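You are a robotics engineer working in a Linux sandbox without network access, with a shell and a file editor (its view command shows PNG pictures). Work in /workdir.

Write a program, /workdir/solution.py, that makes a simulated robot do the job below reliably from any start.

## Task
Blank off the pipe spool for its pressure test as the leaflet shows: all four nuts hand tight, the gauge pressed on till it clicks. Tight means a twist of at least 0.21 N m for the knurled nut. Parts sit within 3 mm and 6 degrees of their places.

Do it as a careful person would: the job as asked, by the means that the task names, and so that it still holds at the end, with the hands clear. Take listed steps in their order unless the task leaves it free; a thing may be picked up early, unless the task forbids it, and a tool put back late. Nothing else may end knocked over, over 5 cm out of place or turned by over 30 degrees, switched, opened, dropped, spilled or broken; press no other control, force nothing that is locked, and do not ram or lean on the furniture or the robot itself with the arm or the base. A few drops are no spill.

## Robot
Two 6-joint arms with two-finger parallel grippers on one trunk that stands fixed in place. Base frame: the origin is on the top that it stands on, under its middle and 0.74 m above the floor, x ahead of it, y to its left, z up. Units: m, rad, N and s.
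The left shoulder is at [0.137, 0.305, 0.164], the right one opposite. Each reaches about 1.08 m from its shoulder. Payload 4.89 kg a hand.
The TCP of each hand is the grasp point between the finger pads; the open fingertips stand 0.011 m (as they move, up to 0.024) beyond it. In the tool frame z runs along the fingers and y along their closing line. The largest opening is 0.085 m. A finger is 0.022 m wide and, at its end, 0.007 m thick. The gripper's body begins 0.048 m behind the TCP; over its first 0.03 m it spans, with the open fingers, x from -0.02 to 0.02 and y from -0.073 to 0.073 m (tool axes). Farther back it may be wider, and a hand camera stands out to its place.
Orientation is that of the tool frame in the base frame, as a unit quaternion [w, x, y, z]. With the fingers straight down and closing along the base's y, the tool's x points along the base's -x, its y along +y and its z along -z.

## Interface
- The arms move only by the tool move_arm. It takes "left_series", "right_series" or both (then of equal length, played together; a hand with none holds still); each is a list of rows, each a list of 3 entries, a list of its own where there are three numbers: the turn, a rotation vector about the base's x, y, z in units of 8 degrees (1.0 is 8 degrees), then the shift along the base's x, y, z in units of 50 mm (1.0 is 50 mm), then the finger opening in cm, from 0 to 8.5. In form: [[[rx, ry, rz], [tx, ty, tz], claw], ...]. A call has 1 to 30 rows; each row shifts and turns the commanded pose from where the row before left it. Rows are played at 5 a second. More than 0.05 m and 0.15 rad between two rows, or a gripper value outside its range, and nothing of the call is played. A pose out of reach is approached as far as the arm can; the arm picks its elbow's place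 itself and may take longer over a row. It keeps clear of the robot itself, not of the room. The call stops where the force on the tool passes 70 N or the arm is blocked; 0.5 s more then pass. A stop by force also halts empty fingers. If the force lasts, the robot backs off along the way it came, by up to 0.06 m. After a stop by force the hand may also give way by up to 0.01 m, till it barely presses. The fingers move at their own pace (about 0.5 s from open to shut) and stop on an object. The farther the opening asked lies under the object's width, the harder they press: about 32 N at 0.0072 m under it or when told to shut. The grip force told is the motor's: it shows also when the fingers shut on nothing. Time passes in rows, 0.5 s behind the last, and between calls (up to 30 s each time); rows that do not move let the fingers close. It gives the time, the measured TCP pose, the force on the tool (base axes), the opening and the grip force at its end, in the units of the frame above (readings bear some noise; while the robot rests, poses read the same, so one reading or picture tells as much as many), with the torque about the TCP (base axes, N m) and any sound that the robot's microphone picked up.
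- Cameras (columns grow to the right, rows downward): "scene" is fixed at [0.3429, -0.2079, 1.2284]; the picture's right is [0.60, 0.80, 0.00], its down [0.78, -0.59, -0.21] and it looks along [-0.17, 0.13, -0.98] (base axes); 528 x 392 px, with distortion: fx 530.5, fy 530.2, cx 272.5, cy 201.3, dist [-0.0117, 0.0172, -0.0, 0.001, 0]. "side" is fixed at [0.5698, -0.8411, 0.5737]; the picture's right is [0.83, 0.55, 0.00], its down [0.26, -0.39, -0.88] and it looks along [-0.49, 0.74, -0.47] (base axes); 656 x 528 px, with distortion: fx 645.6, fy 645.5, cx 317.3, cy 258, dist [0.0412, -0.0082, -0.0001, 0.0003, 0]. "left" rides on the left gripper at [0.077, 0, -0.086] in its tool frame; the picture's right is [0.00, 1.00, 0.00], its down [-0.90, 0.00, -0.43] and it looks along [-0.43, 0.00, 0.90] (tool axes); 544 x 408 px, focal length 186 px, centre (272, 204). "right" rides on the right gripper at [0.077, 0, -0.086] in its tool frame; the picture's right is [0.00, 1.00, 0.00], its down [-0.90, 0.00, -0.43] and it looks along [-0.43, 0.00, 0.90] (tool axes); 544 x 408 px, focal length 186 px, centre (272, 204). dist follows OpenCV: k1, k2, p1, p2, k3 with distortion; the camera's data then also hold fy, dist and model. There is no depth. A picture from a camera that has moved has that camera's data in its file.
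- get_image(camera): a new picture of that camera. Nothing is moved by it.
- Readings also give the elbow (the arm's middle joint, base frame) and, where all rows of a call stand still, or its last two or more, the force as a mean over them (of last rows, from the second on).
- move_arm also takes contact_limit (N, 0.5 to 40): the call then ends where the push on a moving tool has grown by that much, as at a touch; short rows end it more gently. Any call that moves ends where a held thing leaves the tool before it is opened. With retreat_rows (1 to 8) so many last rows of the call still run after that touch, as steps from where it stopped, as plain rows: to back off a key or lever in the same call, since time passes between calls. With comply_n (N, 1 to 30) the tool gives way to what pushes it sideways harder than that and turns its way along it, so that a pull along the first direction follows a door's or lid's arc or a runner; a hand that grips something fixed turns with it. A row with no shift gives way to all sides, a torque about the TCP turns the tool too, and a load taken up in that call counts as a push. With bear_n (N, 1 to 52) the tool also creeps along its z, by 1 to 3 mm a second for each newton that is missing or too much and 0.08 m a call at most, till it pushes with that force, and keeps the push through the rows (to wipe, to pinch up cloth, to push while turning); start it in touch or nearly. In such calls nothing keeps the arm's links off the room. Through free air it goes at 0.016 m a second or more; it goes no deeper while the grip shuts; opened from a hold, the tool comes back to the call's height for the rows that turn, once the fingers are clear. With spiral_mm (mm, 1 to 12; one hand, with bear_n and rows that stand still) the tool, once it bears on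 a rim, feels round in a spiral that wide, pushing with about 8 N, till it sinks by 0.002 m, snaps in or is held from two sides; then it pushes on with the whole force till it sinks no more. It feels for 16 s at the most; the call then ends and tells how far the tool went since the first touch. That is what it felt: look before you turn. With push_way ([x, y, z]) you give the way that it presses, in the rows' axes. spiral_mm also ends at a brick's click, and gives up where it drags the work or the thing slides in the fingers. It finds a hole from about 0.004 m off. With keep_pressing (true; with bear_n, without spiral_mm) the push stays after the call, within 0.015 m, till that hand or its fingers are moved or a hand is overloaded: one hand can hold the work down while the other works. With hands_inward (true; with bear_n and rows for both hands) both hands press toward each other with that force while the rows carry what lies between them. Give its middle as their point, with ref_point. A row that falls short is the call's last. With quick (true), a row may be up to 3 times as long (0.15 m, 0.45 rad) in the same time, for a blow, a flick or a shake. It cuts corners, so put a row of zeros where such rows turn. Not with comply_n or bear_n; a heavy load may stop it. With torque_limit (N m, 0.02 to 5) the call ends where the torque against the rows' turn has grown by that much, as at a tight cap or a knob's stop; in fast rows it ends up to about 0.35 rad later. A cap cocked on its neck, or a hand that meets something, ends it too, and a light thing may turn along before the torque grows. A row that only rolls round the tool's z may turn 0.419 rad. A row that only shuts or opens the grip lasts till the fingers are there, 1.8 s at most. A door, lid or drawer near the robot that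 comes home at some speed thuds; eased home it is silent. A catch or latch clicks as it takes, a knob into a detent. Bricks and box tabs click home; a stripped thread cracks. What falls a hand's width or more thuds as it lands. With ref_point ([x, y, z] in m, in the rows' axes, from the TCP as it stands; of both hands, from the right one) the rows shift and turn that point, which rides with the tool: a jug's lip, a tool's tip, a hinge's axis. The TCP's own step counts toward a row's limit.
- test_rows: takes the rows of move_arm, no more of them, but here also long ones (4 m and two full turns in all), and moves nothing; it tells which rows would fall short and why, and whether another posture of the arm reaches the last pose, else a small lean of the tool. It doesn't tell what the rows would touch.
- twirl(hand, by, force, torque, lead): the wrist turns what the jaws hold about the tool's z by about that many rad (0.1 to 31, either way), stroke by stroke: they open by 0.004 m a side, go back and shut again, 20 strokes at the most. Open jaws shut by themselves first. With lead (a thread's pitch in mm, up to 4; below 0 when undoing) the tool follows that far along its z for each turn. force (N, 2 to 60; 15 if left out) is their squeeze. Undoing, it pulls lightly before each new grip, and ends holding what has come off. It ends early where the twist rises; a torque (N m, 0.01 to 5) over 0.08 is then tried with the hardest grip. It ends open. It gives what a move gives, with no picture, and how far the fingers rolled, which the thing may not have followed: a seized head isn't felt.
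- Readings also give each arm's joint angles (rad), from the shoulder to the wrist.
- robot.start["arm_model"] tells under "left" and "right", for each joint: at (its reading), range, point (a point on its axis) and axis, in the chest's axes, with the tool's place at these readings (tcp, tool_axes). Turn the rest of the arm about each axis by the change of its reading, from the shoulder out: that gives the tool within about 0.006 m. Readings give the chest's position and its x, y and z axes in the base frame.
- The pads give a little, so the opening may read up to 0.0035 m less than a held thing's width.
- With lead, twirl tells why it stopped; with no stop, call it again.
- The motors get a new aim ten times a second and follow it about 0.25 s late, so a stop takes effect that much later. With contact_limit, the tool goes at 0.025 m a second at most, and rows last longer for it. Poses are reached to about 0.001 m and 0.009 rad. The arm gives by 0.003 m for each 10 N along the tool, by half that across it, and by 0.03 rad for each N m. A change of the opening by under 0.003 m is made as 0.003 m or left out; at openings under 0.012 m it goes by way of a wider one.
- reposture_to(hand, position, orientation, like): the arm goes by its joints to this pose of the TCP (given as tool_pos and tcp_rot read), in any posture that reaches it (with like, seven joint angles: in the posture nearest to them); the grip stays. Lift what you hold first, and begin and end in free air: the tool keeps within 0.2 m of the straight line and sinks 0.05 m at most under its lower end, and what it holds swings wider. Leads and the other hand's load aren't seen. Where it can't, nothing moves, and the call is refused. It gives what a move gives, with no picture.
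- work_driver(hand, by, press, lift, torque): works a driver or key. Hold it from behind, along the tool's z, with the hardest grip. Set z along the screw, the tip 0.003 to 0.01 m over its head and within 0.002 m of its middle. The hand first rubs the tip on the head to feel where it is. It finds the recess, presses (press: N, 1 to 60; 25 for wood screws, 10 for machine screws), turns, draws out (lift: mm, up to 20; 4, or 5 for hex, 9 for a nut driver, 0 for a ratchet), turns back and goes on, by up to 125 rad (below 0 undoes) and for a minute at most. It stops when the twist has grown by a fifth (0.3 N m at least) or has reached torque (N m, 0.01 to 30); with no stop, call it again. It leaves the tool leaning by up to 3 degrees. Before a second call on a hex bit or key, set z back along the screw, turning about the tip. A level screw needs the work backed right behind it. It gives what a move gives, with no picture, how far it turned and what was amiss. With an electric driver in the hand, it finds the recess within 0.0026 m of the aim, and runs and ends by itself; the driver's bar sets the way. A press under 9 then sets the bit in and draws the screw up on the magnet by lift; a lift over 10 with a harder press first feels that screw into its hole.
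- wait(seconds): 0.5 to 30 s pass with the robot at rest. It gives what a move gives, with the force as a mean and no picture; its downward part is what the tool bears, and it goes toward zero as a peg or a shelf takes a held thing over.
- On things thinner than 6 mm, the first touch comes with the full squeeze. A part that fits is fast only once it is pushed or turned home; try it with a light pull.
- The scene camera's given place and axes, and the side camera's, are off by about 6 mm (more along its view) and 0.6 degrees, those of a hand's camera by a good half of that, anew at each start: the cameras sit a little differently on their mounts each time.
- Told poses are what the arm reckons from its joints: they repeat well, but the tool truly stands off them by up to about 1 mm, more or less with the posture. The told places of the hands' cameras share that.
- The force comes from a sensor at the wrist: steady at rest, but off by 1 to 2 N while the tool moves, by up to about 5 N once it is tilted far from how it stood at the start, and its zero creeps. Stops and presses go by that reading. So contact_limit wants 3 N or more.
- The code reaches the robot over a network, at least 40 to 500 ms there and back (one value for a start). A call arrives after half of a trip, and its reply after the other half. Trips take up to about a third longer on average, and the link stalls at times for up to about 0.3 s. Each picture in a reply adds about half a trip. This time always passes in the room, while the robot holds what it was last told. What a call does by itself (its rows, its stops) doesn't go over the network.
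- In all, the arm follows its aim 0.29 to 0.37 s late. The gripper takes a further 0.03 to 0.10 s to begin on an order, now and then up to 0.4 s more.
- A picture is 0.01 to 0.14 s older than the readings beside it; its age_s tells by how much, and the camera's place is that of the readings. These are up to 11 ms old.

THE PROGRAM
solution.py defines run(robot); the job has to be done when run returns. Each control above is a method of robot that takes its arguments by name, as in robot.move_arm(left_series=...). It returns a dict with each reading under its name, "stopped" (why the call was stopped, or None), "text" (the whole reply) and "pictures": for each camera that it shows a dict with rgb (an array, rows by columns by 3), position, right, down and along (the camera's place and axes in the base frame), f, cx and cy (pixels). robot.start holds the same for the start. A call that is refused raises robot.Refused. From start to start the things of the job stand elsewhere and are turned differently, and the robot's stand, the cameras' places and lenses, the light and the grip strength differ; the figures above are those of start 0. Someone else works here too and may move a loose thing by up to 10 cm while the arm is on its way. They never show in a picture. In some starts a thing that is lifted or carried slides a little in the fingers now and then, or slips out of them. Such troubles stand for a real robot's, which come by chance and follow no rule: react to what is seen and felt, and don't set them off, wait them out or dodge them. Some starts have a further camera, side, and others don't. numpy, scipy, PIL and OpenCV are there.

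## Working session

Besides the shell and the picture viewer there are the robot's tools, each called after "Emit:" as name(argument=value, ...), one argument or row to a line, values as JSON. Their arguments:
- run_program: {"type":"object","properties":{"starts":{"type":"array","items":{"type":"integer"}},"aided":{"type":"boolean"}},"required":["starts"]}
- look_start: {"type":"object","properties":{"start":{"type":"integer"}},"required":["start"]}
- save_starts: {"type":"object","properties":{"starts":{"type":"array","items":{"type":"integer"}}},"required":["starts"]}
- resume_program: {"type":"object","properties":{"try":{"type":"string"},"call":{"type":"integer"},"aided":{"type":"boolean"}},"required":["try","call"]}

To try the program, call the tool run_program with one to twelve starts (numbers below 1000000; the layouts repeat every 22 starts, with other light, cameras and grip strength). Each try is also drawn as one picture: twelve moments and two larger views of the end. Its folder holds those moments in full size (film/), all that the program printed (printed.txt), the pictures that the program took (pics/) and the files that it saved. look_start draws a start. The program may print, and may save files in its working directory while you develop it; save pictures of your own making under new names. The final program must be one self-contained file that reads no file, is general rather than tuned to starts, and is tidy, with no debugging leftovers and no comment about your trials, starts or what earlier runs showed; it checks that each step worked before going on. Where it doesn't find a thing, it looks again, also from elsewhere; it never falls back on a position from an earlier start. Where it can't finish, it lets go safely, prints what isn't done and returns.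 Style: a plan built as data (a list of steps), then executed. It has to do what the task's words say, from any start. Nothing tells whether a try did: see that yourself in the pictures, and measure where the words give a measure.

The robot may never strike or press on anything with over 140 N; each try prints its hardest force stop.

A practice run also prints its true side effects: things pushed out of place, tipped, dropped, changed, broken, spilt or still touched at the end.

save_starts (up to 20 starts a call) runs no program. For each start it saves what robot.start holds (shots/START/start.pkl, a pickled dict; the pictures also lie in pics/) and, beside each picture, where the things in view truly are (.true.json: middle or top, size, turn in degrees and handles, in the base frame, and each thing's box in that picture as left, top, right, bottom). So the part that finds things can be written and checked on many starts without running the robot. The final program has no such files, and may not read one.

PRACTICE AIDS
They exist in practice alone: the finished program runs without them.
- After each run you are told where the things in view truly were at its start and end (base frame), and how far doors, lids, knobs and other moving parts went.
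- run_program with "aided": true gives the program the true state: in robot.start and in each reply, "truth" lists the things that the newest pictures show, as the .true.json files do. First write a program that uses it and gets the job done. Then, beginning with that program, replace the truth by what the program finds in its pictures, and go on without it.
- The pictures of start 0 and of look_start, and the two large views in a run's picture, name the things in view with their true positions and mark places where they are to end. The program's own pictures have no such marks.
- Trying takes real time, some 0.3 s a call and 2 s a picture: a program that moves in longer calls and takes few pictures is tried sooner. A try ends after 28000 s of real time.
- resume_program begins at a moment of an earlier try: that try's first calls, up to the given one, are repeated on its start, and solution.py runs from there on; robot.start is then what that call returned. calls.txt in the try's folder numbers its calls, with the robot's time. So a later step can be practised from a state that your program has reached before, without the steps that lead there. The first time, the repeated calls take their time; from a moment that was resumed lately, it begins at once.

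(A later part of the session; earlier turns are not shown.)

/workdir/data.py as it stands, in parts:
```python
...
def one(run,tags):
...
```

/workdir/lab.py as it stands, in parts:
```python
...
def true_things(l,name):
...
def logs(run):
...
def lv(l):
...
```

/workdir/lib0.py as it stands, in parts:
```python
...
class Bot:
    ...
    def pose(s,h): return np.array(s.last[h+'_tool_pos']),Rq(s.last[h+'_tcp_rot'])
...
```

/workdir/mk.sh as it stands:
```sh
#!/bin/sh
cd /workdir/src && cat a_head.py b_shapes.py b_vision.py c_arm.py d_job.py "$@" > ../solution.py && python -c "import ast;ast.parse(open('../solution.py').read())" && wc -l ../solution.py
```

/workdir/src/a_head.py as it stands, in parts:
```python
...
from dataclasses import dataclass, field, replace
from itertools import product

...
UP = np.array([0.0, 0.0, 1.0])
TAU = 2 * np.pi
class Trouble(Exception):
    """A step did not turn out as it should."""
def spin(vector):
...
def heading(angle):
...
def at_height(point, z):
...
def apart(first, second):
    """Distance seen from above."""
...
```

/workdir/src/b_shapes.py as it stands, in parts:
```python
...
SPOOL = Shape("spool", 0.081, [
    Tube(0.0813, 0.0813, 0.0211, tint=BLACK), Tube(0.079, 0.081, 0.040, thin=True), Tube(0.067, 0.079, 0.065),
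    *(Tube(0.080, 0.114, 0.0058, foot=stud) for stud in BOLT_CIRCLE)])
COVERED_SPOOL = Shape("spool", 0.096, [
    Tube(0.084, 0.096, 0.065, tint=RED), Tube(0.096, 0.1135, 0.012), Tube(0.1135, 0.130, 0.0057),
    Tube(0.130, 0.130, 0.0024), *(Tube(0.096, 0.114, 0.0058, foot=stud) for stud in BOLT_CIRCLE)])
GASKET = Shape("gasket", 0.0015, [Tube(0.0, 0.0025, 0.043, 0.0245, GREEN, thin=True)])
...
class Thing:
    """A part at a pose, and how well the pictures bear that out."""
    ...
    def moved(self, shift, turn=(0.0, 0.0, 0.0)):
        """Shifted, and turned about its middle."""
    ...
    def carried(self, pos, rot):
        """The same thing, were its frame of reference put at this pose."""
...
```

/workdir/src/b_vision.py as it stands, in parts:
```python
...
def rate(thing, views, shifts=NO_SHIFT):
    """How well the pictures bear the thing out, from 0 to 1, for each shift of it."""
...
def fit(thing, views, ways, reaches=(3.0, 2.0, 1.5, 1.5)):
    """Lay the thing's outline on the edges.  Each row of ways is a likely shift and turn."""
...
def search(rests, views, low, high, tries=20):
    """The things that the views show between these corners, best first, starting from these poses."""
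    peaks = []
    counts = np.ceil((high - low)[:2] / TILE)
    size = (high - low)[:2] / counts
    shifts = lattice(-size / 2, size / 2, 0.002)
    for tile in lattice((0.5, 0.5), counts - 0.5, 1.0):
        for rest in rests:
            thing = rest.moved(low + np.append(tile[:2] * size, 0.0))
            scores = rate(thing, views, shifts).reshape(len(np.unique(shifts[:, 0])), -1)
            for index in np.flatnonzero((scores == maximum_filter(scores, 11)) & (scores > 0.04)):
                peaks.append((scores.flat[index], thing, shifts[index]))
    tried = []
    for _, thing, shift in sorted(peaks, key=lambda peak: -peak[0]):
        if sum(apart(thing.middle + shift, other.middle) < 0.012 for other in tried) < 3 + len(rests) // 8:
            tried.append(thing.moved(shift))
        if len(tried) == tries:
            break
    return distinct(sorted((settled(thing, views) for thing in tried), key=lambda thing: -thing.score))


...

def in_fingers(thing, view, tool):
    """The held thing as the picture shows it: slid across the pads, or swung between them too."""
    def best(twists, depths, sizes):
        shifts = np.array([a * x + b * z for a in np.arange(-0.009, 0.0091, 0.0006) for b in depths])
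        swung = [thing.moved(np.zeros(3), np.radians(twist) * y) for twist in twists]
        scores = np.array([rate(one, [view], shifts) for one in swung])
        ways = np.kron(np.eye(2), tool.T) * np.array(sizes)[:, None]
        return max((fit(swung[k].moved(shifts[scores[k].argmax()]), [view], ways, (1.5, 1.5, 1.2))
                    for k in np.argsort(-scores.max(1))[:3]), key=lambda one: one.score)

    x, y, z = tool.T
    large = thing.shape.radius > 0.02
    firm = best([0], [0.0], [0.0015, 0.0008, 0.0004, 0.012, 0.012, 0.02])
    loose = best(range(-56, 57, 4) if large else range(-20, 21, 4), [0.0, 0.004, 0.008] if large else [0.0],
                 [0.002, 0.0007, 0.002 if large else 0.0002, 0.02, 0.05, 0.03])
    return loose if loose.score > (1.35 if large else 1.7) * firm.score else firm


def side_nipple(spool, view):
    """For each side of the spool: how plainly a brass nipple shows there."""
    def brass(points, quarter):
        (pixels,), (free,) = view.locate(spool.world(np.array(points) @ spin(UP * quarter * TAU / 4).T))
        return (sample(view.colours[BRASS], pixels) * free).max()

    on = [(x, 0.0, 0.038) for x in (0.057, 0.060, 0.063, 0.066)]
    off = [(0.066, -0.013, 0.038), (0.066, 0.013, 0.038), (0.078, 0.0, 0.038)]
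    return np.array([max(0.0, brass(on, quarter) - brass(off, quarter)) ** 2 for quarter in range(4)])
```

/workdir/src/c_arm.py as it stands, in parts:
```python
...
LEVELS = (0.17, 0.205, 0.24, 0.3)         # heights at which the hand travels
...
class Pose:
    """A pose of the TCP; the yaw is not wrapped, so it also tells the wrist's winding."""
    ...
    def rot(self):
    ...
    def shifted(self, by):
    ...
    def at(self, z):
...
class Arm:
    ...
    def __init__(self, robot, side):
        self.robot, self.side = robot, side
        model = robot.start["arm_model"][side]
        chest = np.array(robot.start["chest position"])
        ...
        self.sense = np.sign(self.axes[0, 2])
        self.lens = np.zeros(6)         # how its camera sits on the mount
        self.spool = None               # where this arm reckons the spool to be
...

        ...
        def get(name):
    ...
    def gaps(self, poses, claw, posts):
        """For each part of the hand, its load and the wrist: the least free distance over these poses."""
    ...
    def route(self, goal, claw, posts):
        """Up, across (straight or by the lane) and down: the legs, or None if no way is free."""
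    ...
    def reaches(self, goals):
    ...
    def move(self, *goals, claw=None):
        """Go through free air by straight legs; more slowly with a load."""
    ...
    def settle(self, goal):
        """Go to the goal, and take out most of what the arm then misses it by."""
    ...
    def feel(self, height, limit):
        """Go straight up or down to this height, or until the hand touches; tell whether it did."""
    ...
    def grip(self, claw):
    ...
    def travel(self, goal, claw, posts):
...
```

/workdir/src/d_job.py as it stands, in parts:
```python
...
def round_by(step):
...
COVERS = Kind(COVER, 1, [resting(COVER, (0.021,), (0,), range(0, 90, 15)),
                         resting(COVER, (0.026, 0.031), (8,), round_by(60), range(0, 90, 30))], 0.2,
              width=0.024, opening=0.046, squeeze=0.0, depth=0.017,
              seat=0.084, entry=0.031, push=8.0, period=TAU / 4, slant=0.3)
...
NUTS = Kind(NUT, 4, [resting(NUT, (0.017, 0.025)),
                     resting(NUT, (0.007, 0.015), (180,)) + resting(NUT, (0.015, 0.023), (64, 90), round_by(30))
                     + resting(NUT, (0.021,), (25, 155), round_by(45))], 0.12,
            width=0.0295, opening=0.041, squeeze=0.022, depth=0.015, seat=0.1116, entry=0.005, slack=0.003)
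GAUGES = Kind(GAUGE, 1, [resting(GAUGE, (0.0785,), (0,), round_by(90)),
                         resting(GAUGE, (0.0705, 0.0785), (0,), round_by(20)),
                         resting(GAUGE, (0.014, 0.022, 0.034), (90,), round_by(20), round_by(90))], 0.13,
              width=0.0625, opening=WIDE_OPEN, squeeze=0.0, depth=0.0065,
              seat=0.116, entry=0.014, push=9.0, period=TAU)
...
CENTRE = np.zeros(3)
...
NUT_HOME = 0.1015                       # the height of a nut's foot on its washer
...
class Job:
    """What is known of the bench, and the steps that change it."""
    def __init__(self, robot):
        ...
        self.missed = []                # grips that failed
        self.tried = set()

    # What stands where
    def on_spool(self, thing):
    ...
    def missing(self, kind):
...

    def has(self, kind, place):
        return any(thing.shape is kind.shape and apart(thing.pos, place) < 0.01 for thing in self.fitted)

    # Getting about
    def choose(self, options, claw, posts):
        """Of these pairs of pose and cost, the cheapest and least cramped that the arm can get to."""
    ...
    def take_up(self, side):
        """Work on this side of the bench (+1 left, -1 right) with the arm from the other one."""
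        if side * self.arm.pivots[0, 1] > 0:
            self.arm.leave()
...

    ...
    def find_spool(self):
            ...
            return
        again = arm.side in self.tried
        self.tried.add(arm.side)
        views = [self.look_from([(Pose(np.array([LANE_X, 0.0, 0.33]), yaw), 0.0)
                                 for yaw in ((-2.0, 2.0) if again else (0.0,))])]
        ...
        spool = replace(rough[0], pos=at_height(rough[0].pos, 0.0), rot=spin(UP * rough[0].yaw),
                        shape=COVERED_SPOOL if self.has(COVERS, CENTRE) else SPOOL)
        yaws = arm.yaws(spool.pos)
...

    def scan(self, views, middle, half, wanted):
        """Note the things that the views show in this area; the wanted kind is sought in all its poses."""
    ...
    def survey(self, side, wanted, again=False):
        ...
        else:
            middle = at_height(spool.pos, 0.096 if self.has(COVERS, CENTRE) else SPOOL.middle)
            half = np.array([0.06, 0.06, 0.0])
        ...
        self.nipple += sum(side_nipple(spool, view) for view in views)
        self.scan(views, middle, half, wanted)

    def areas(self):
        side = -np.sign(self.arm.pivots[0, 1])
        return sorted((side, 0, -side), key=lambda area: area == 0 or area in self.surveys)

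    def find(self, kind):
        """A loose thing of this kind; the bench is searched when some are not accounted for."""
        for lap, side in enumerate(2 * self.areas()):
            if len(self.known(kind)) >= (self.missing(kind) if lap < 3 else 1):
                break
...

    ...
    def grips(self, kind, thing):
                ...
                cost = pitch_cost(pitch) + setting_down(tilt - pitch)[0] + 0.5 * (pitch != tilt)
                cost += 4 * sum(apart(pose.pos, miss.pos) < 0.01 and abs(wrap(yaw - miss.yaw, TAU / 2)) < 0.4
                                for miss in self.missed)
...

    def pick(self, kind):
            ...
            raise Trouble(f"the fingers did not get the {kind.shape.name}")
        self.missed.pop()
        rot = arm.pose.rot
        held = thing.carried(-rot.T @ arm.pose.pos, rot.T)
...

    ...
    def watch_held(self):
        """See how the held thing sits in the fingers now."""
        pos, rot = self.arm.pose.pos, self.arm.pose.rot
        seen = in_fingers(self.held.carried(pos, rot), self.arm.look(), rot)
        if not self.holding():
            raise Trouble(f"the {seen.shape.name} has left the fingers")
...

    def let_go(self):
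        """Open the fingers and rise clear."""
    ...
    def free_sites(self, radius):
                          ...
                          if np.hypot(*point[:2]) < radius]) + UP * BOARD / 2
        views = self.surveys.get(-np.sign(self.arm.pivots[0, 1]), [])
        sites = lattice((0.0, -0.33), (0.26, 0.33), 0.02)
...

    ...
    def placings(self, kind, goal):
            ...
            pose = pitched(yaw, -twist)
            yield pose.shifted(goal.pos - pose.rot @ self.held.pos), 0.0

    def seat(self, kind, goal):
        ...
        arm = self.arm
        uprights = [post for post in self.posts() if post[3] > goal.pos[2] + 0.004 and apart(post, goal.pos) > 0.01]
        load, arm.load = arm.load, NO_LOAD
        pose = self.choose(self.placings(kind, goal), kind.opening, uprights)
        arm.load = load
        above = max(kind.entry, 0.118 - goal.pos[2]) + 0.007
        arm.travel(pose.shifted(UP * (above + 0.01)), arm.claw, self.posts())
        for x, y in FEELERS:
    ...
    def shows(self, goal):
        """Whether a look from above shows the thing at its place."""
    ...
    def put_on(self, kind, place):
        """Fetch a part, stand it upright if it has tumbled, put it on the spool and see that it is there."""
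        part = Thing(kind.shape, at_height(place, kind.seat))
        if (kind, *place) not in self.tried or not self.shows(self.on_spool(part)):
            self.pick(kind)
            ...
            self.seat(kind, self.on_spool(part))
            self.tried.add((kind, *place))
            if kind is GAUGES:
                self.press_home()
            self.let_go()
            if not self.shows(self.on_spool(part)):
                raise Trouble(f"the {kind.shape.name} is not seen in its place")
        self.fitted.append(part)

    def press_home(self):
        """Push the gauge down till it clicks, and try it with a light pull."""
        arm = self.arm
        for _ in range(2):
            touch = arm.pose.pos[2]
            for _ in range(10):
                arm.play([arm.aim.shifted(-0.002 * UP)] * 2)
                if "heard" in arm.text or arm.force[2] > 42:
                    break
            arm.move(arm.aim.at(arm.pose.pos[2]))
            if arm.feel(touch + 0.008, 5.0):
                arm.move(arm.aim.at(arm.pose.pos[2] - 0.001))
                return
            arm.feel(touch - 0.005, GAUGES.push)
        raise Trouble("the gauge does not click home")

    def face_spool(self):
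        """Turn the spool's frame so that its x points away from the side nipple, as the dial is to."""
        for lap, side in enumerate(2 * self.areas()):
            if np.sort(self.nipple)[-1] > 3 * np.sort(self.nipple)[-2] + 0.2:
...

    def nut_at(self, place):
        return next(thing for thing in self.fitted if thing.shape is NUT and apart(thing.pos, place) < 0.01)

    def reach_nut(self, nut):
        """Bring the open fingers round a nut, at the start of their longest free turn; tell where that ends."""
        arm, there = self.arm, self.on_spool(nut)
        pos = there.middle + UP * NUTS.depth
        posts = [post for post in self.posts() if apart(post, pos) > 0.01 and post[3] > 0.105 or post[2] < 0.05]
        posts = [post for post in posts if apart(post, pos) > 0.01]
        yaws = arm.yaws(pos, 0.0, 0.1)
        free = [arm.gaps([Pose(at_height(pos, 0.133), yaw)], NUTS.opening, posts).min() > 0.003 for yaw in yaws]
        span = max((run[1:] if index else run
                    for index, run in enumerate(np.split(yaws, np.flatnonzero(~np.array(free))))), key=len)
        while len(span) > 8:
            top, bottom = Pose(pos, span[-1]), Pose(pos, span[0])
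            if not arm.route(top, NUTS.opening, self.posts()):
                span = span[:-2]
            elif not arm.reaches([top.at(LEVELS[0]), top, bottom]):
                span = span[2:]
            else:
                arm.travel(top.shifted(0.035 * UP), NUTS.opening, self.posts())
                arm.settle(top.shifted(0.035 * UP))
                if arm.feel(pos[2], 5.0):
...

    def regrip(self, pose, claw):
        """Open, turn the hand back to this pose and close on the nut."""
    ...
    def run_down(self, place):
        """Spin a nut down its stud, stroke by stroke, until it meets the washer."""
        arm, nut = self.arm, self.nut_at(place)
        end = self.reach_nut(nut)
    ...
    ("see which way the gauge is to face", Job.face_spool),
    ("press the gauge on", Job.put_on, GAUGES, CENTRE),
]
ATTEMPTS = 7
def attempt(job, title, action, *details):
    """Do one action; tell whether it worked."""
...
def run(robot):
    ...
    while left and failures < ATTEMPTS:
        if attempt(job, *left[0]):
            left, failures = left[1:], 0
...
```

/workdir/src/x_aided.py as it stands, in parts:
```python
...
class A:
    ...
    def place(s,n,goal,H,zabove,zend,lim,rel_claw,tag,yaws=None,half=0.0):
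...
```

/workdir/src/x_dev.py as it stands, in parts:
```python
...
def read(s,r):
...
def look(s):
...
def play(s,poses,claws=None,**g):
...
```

View /workdir/v/a.png

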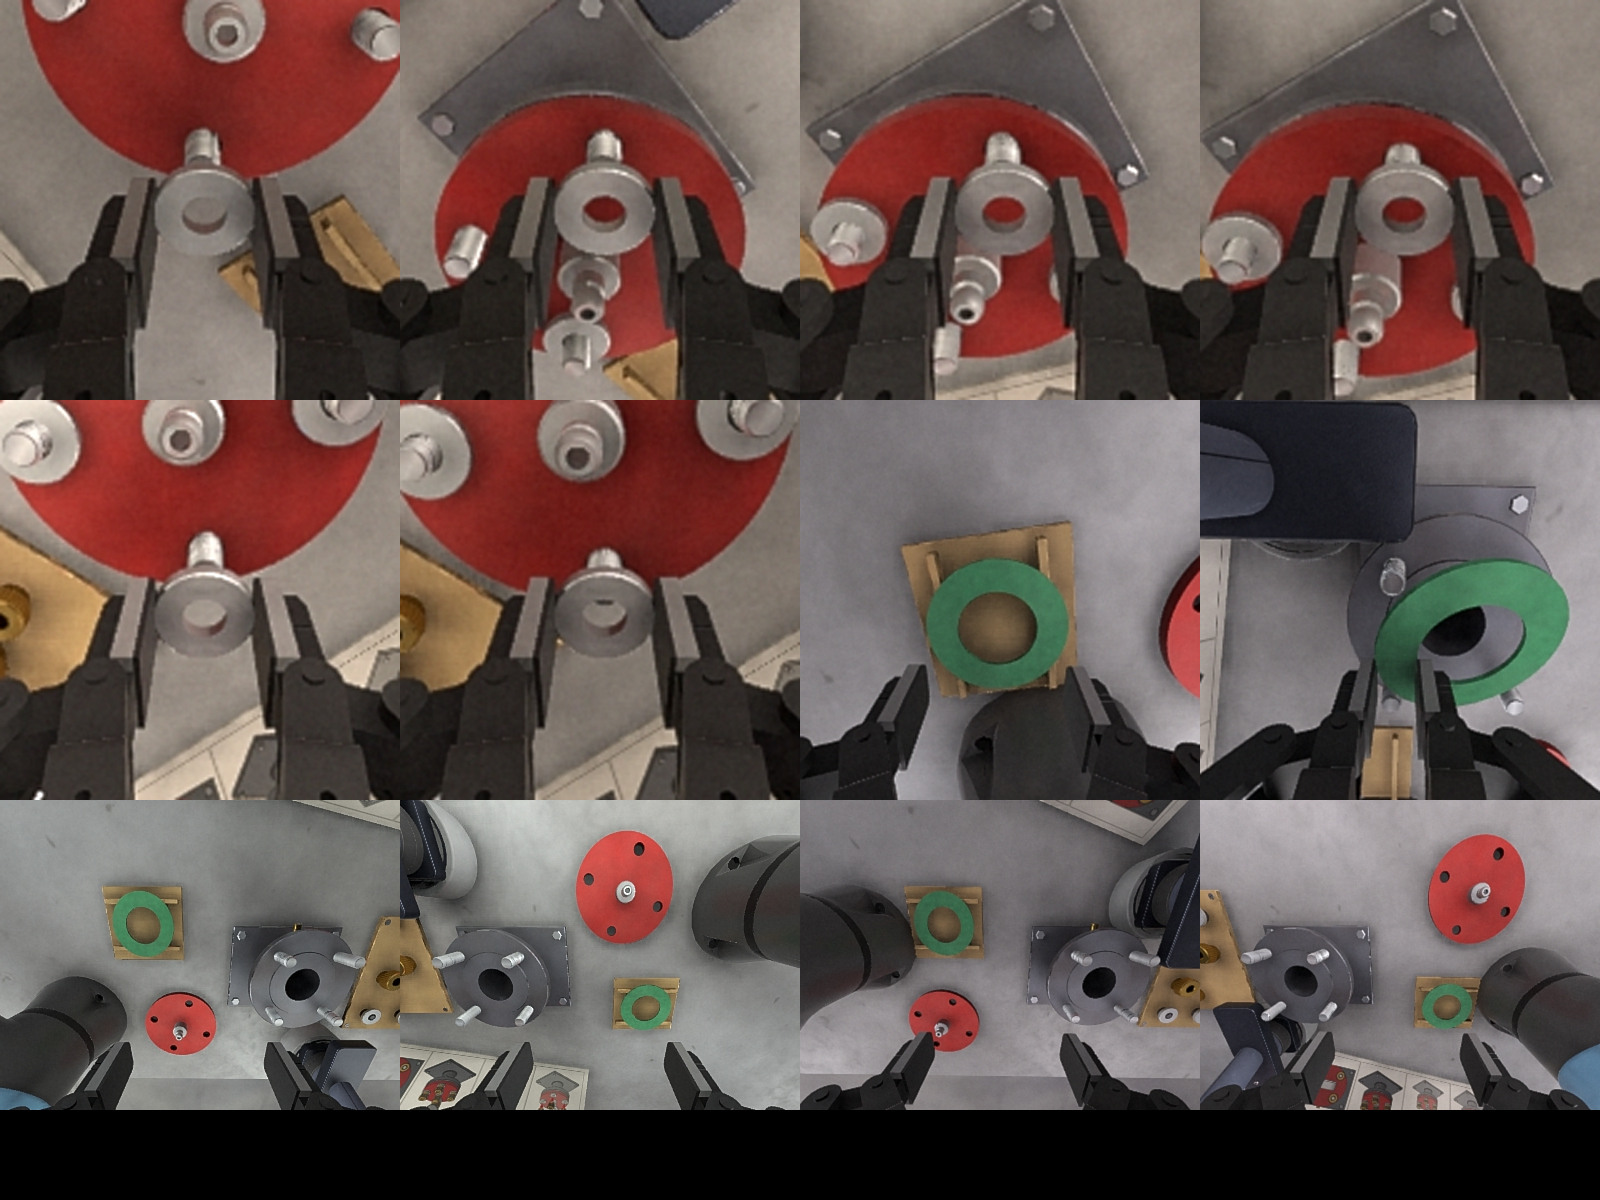

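```bash
cd /workdir && cat > ed.py <<'E'
def sub(path,*pairs):
    s=open(path).read()
    for a,b in zip(pairs[::2],pairs[1::2]):
        assert s.count(a)==1,(s.count(a),a)
        s=s.replace(a,b)
    open(path,'w').write(s)
def between(path,a,b,new):
    s=open(path).read(); i=s.index(a); j=s.index(b,i) if b else len(s)
    open(path,'w').write(s[:i]+new+s[j:])
E
python - <<'E'
from ed import *
V='src/b_vision.py'; J='src/d_job.py'
sub(V,'< 3 + len(rests) // 8:','< 4 + len(rests) // 8:')
between(V,'def in_fingers(','def side_nipple(','''def in_fingers(thing, view, tool):
    """The held thing as the picture shows it: slid across the pads, or swung between them too."""
    def best(turns, depths, sizes):
        shifts = np.array([a * x + b * z for a in np.arange(-0.009, 0.0091, 0.0006) for b in depths])
        swung = [thing.moved(spin(turn) @ lever - lever, turn) for turn in np.radians(turns) @ tool.rot.T]
        scores = np.array([rate(one, [view], shifts) for one in swung])
        ways = np.kron(np.eye(2), tool.rot.T) * np.array(sizes)[:, None]
        return max((fit(swung[k].moved(shifts[scores[k].argmax()]), [view], ways, (2.0, 1.5, 1.2))
                    for k in np.argsort(-scores.max(1))[:3]), key=lambda one: one.score)

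    x, y, z = tool.rot.T
    lever = y * (y @ (thing.middle - tool.pos))
    firm = best([(0, 0, 0)], [0.0], [0.0015, 0.0008, 0.0004, 0.012, 0.012, 0.02])
    if thing.shape.radius < 0.02:
        loose, margin = best([(0, twist, 0) for twist in range(-20, 21, 4)], [0.0],
                             [0.002, 0.0007, 0.0002, 0.02, 0.05, 0.03]), 1.7
    else:
        droops = (-20, -10, 0, 10, 20) if np.linalg.norm(lever) > 0.02 else (0,)
        loose, margin = best([(droop, twist, 0) for droop in droops for twist in range(-55, 56, 5)],
                             [0.0, 0.004, 0.008], [0.002, 0.001, 0.002, 0.04, 0.05, 0.03]), 1.35
    if loose.score > margin * firm.score:
        return loose
    slide = firm.middle - thing.middle
    return firm.moved(-0.5 * slide) if np.linalg.norm(slide) < 0.002 else firm


''')
sub(J,'''round_by(60), range(0, 90, 30))], 0.2,''','''round_by(60), range(0, 90, 30))], 0.12,''',
'''        self.tried = set()
''','''        self.sides = {}                 # the side of the bench on which each kind was seen
        self.retrying = False
''',
'''        again = arm.side in self.tried
        self.tried.add(arm.side)
''','''        again = self.retrying
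''',
'''        self.scan(views, middle, half, wanted)

    def areas(self):
        side = -np.sign(self.arm.pivots[0, 1])
        return sorted((side, 0, -side), key=lambda area: area == 0 or area in self.surveys)
''','''        for thing in self.scan(views, middle, half, wanted):
            self.sides.setdefault(thing.shape, side)

    def areas(self, kind=None):
        """The areas in the order in which to search them, twice over."""
        side = self.arm.works_on
        side = self.sides.get(kind and kind.shape) or (-side if [*self.surveys] == [side] else side)
        return 2 * [side, 0, -side]
''',
'''enumerate(2 * self.areas()):
            if len(''','''enumerate(self.areas(kind)):
            if len(''',
'''enumerate(2 * self.areas()):
            if np.sort''','''enumerate(self.areas()):
            if np.sort''',
'if side * self.arm.pivots[0, 1] > 0:','if side == -self.arm.works_on:',
'self.surveys.get(-np.sign(self.arm.pivots[0, 1]), [])','self.surveys.get(self.arm.works_on, [])',
'''                cost += 4 * sum(''','''                if kind.aside:      # the gasket's stand is square to the spool, and its rails are in the way
                    cost += 6 * np.sin(2 * (yaw - self.arm.spool.yaw)) ** 2
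                cost += 4 * sum(''',
'''        self.missed.pop()
''','',
'''        pos, rot = self.arm.pose.pos, self.arm.pose.rot
        seen = in_fingers(self.held.carried(pos, rot), self.arm.look(), rot)
''','''        pos, rot = self.arm.pose.pos, self.arm.pose.rot
        seen = in_fingers(self.held.carried(pos, rot), self.arm.look(), self.arm.pose)
''',
'''            yield pose.shifted(goal.pos - pose.rot @ self.held.pos), 0.0
''','''            outward = (goal.pos - self.arm.spool.pos) @ heading(yaw)      # best seen against the cover
            yield pose.shifted(goal.pos - pose.rot @ self.held.pos), 10 * outward
''',
'''        if (kind, *place) not in self.tried or not self.shows(self.on_spool(part)):''','''        if not (self.retrying and self.shows(self.on_spool(part))):''',
'''            self.tried.add((kind, *place))
            if kind is GAUGES:
                self.press_home()
''','',
'''        arm.travel(pose.shifted(UP * (above + 0.01)), arm.claw, self.posts())''','''        arm.travel(pose.shifted(UP * (above + 0.004)), arm.claw, self.posts())''',
'''        self.fitted.append(part)
''','''        self.fitted.append(part)

    def still_on(self, kind, place):
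        """The part at this place of the spool; if after a trouble it is not seen there, one is put on anew."""
        part = self.fitted_at(kind, place)
        if part and self.retrying and not self.shows(self.on_spool(part)):
            self.fitted.remove(part)
        if not self.fitted_at(kind, place):
            self.put_on(kind, place)
        return self.fitted_at(kind, place)

    def close_in(self, kind, pose):
        """Bring the open fingers down round a part that is on the spool."""
        hover = pose.shifted(UP * (kind.shape.radius + 0.025))
        self.arm.travel(hover, kind.opening, self.posts())
        self.arm.settle(hover)
        if self.arm.feel(pose.pos[2], 5.0):
            raise Trouble(f"the hand met something on its way down to the {kind.shape.name}")
''',
'''    def has(self, kind, place):
        return any(thing.shape is kind.shape and apart(thing.pos, place) < 0.01 for thing in self.fitted)
''','''    def fitted_at(self, kind, place):
        return next((thing for thing in self.fitted if thing.shape is kind.shape and apart(thing.pos, place) < 0.01), None)

    def posts_round(self, place):
        """The obstacles that stand higher than this place, apart from those right on it."""
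        return [post for post in self.posts() if post[3] > place[2] + 0.004 and apart(post, place) > 0.01]
''',
'COVERED_SPOOL if self.has(COVERS, CENTRE) else SPOOL','SPOOL if self.missing(COVERS) else COVERED_SPOOL',
'0.096 if self.has(COVERS, CENTRE) else SPOOL.middle','(SPOOL if self.missing(COVERS) else COVERED_SPOOL).middle',
'''        uprights = [post for post in self.posts() if post[3] > goal.pos[2] + 0.004 and apart(post, goal.pos) > 0.01]
''','',
'kind.opening, uprights)','kind.opening, self.posts_round(goal.pos))',
'''    ("press the gauge on", Job.put_on, GAUGES, CENTRE),
''','''    ("set the gauge on", Job.put_on, GAUGES, CENTRE),
    ("press the gauge home", Job.press_home),
''',
'''        if attempt(job, *left[0]):''','''        job.retrying = failures > 0
        if attempt(job, *left[0]):''')
between(J,'    def press_home(','    def face_spool(','''    def press_home(self):
        """Push the gauge down till it clicks, and try it with a light pull."""
        arm, gauge = self.arm, self.on_spool(self.still_on(GAUGES, CENTRE))
        pos = gauge.middle + UP * GAUGES.depth
        self.close_in(GAUGES, self.choose([(Pose(pos, yaw), 0.0) for yaw in arm.yaws(pos, gauge.yaw, TAU / 2)],
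                                          GAUGES.opening, [post for post in self.posts() if post[3] < 0.14]))
        arm.grip(GAUGES.squeeze)
        if abs(arm.gap - GAUGES.width) > 0.004:
            raise Trouble("the gauge is not between the fingers")
        tare = arm.force[2]
        while "heard" not in arm.text and arm.force[2] < tare + 40 and arm.aim.pos[2] > pos[2] - 0.025:
            arm.play([arm.aim.shifted(-0.003 * UP)] * 2)
        arm.move(arm.aim.at(arm.pose.pos[2] - 0.001))
        fast = arm.feel(arm.pose.pos[2] + 0.006, 6.0)
        self.let_go()
        if not fast:
            raise Trouble("the gauge has not clicked home")

''')
between(J,'    def nut_at(','    def regrip(','''    def reach_nut(self, nut):
        """Bring the open fingers round a nut, at the start of their longest free turn; tell where that ends."""
        arm, pos = self.arm, self.on_spool(nut).middle + UP * NUTS.depth
        yaws, posts = arm.yaws(pos, 0.0, 0.1), self.posts_round(at_height(pos, NUT_HOME))
        free = [arm.gaps([Pose(at_height(pos, 0.133), yaw)], NUTS.opening, posts).min() > 0.003 for yaw in yaws]
        span = max((list(run) for clear, run in groupby(zip(free, yaws), lambda pair: pair[0]) if clear),
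                   key=len, default=[])
        while len(span) > 8:
            top, bottom = Pose(pos, span[-1][1]), Pose(pos, span[0][1])
            if not arm.route(top, NUTS.opening, self.posts()):
                span = span[:-2]
            elif not arm.reaches([top.at(LEVELS[0]), top, bottom]):
                span = span[2:]
            else:
                self.close_in(NUTS, top)
                return bottom.yaw
        raise Trouble("there is no room to turn the nut")

''')
s=open(J).read().replace('arm, nut = self.arm, self.nut_at(place)','arm, nut = self.arm, self.still_on(NUTS, place)'); open(J,'w').write(s)
sub('src/a_head.py','from itertools import product','from itertools import groupby, product')
sub('src/c_arm.py','''        self.lens = np.zeros(6) ''','''        self.works_on = -int(np.sign(self.pivots[0, 1]))      # the far side of the bench: +1 left, -1 right
        self.lens = np.zeros(6) ''')
E
./mk.sh x_dev.py; cat > e.py <<'E'
from lab import *
L0=logs('019_start0'); l=L0[22]; v=lv(l)
tool=Pose(l['pos'],-1.56); print(np.abs(tool.rot-l['rot']).max())
t=Thing(GASKET,np.array([0,.0335,.0205+.0015]),np.diag([-1.,1,-1])).carried(tool.pos,tool.rot)
t0=time.time(); f=in_fingers(t,v,tool); print(time.time()-t0,f.score,f.middle*1000,np.degrees(f.tilt),true_things(l,'gasket')[0]['centre'])
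E
python e.py
```

```text
1453 ../solution.py
0.0019252025389177186
0.10240578651428223 0.1678126003285025 [100.85 -71.92 132.84] 26.810816020919955 [0.1, -0.067, 0.131]
```

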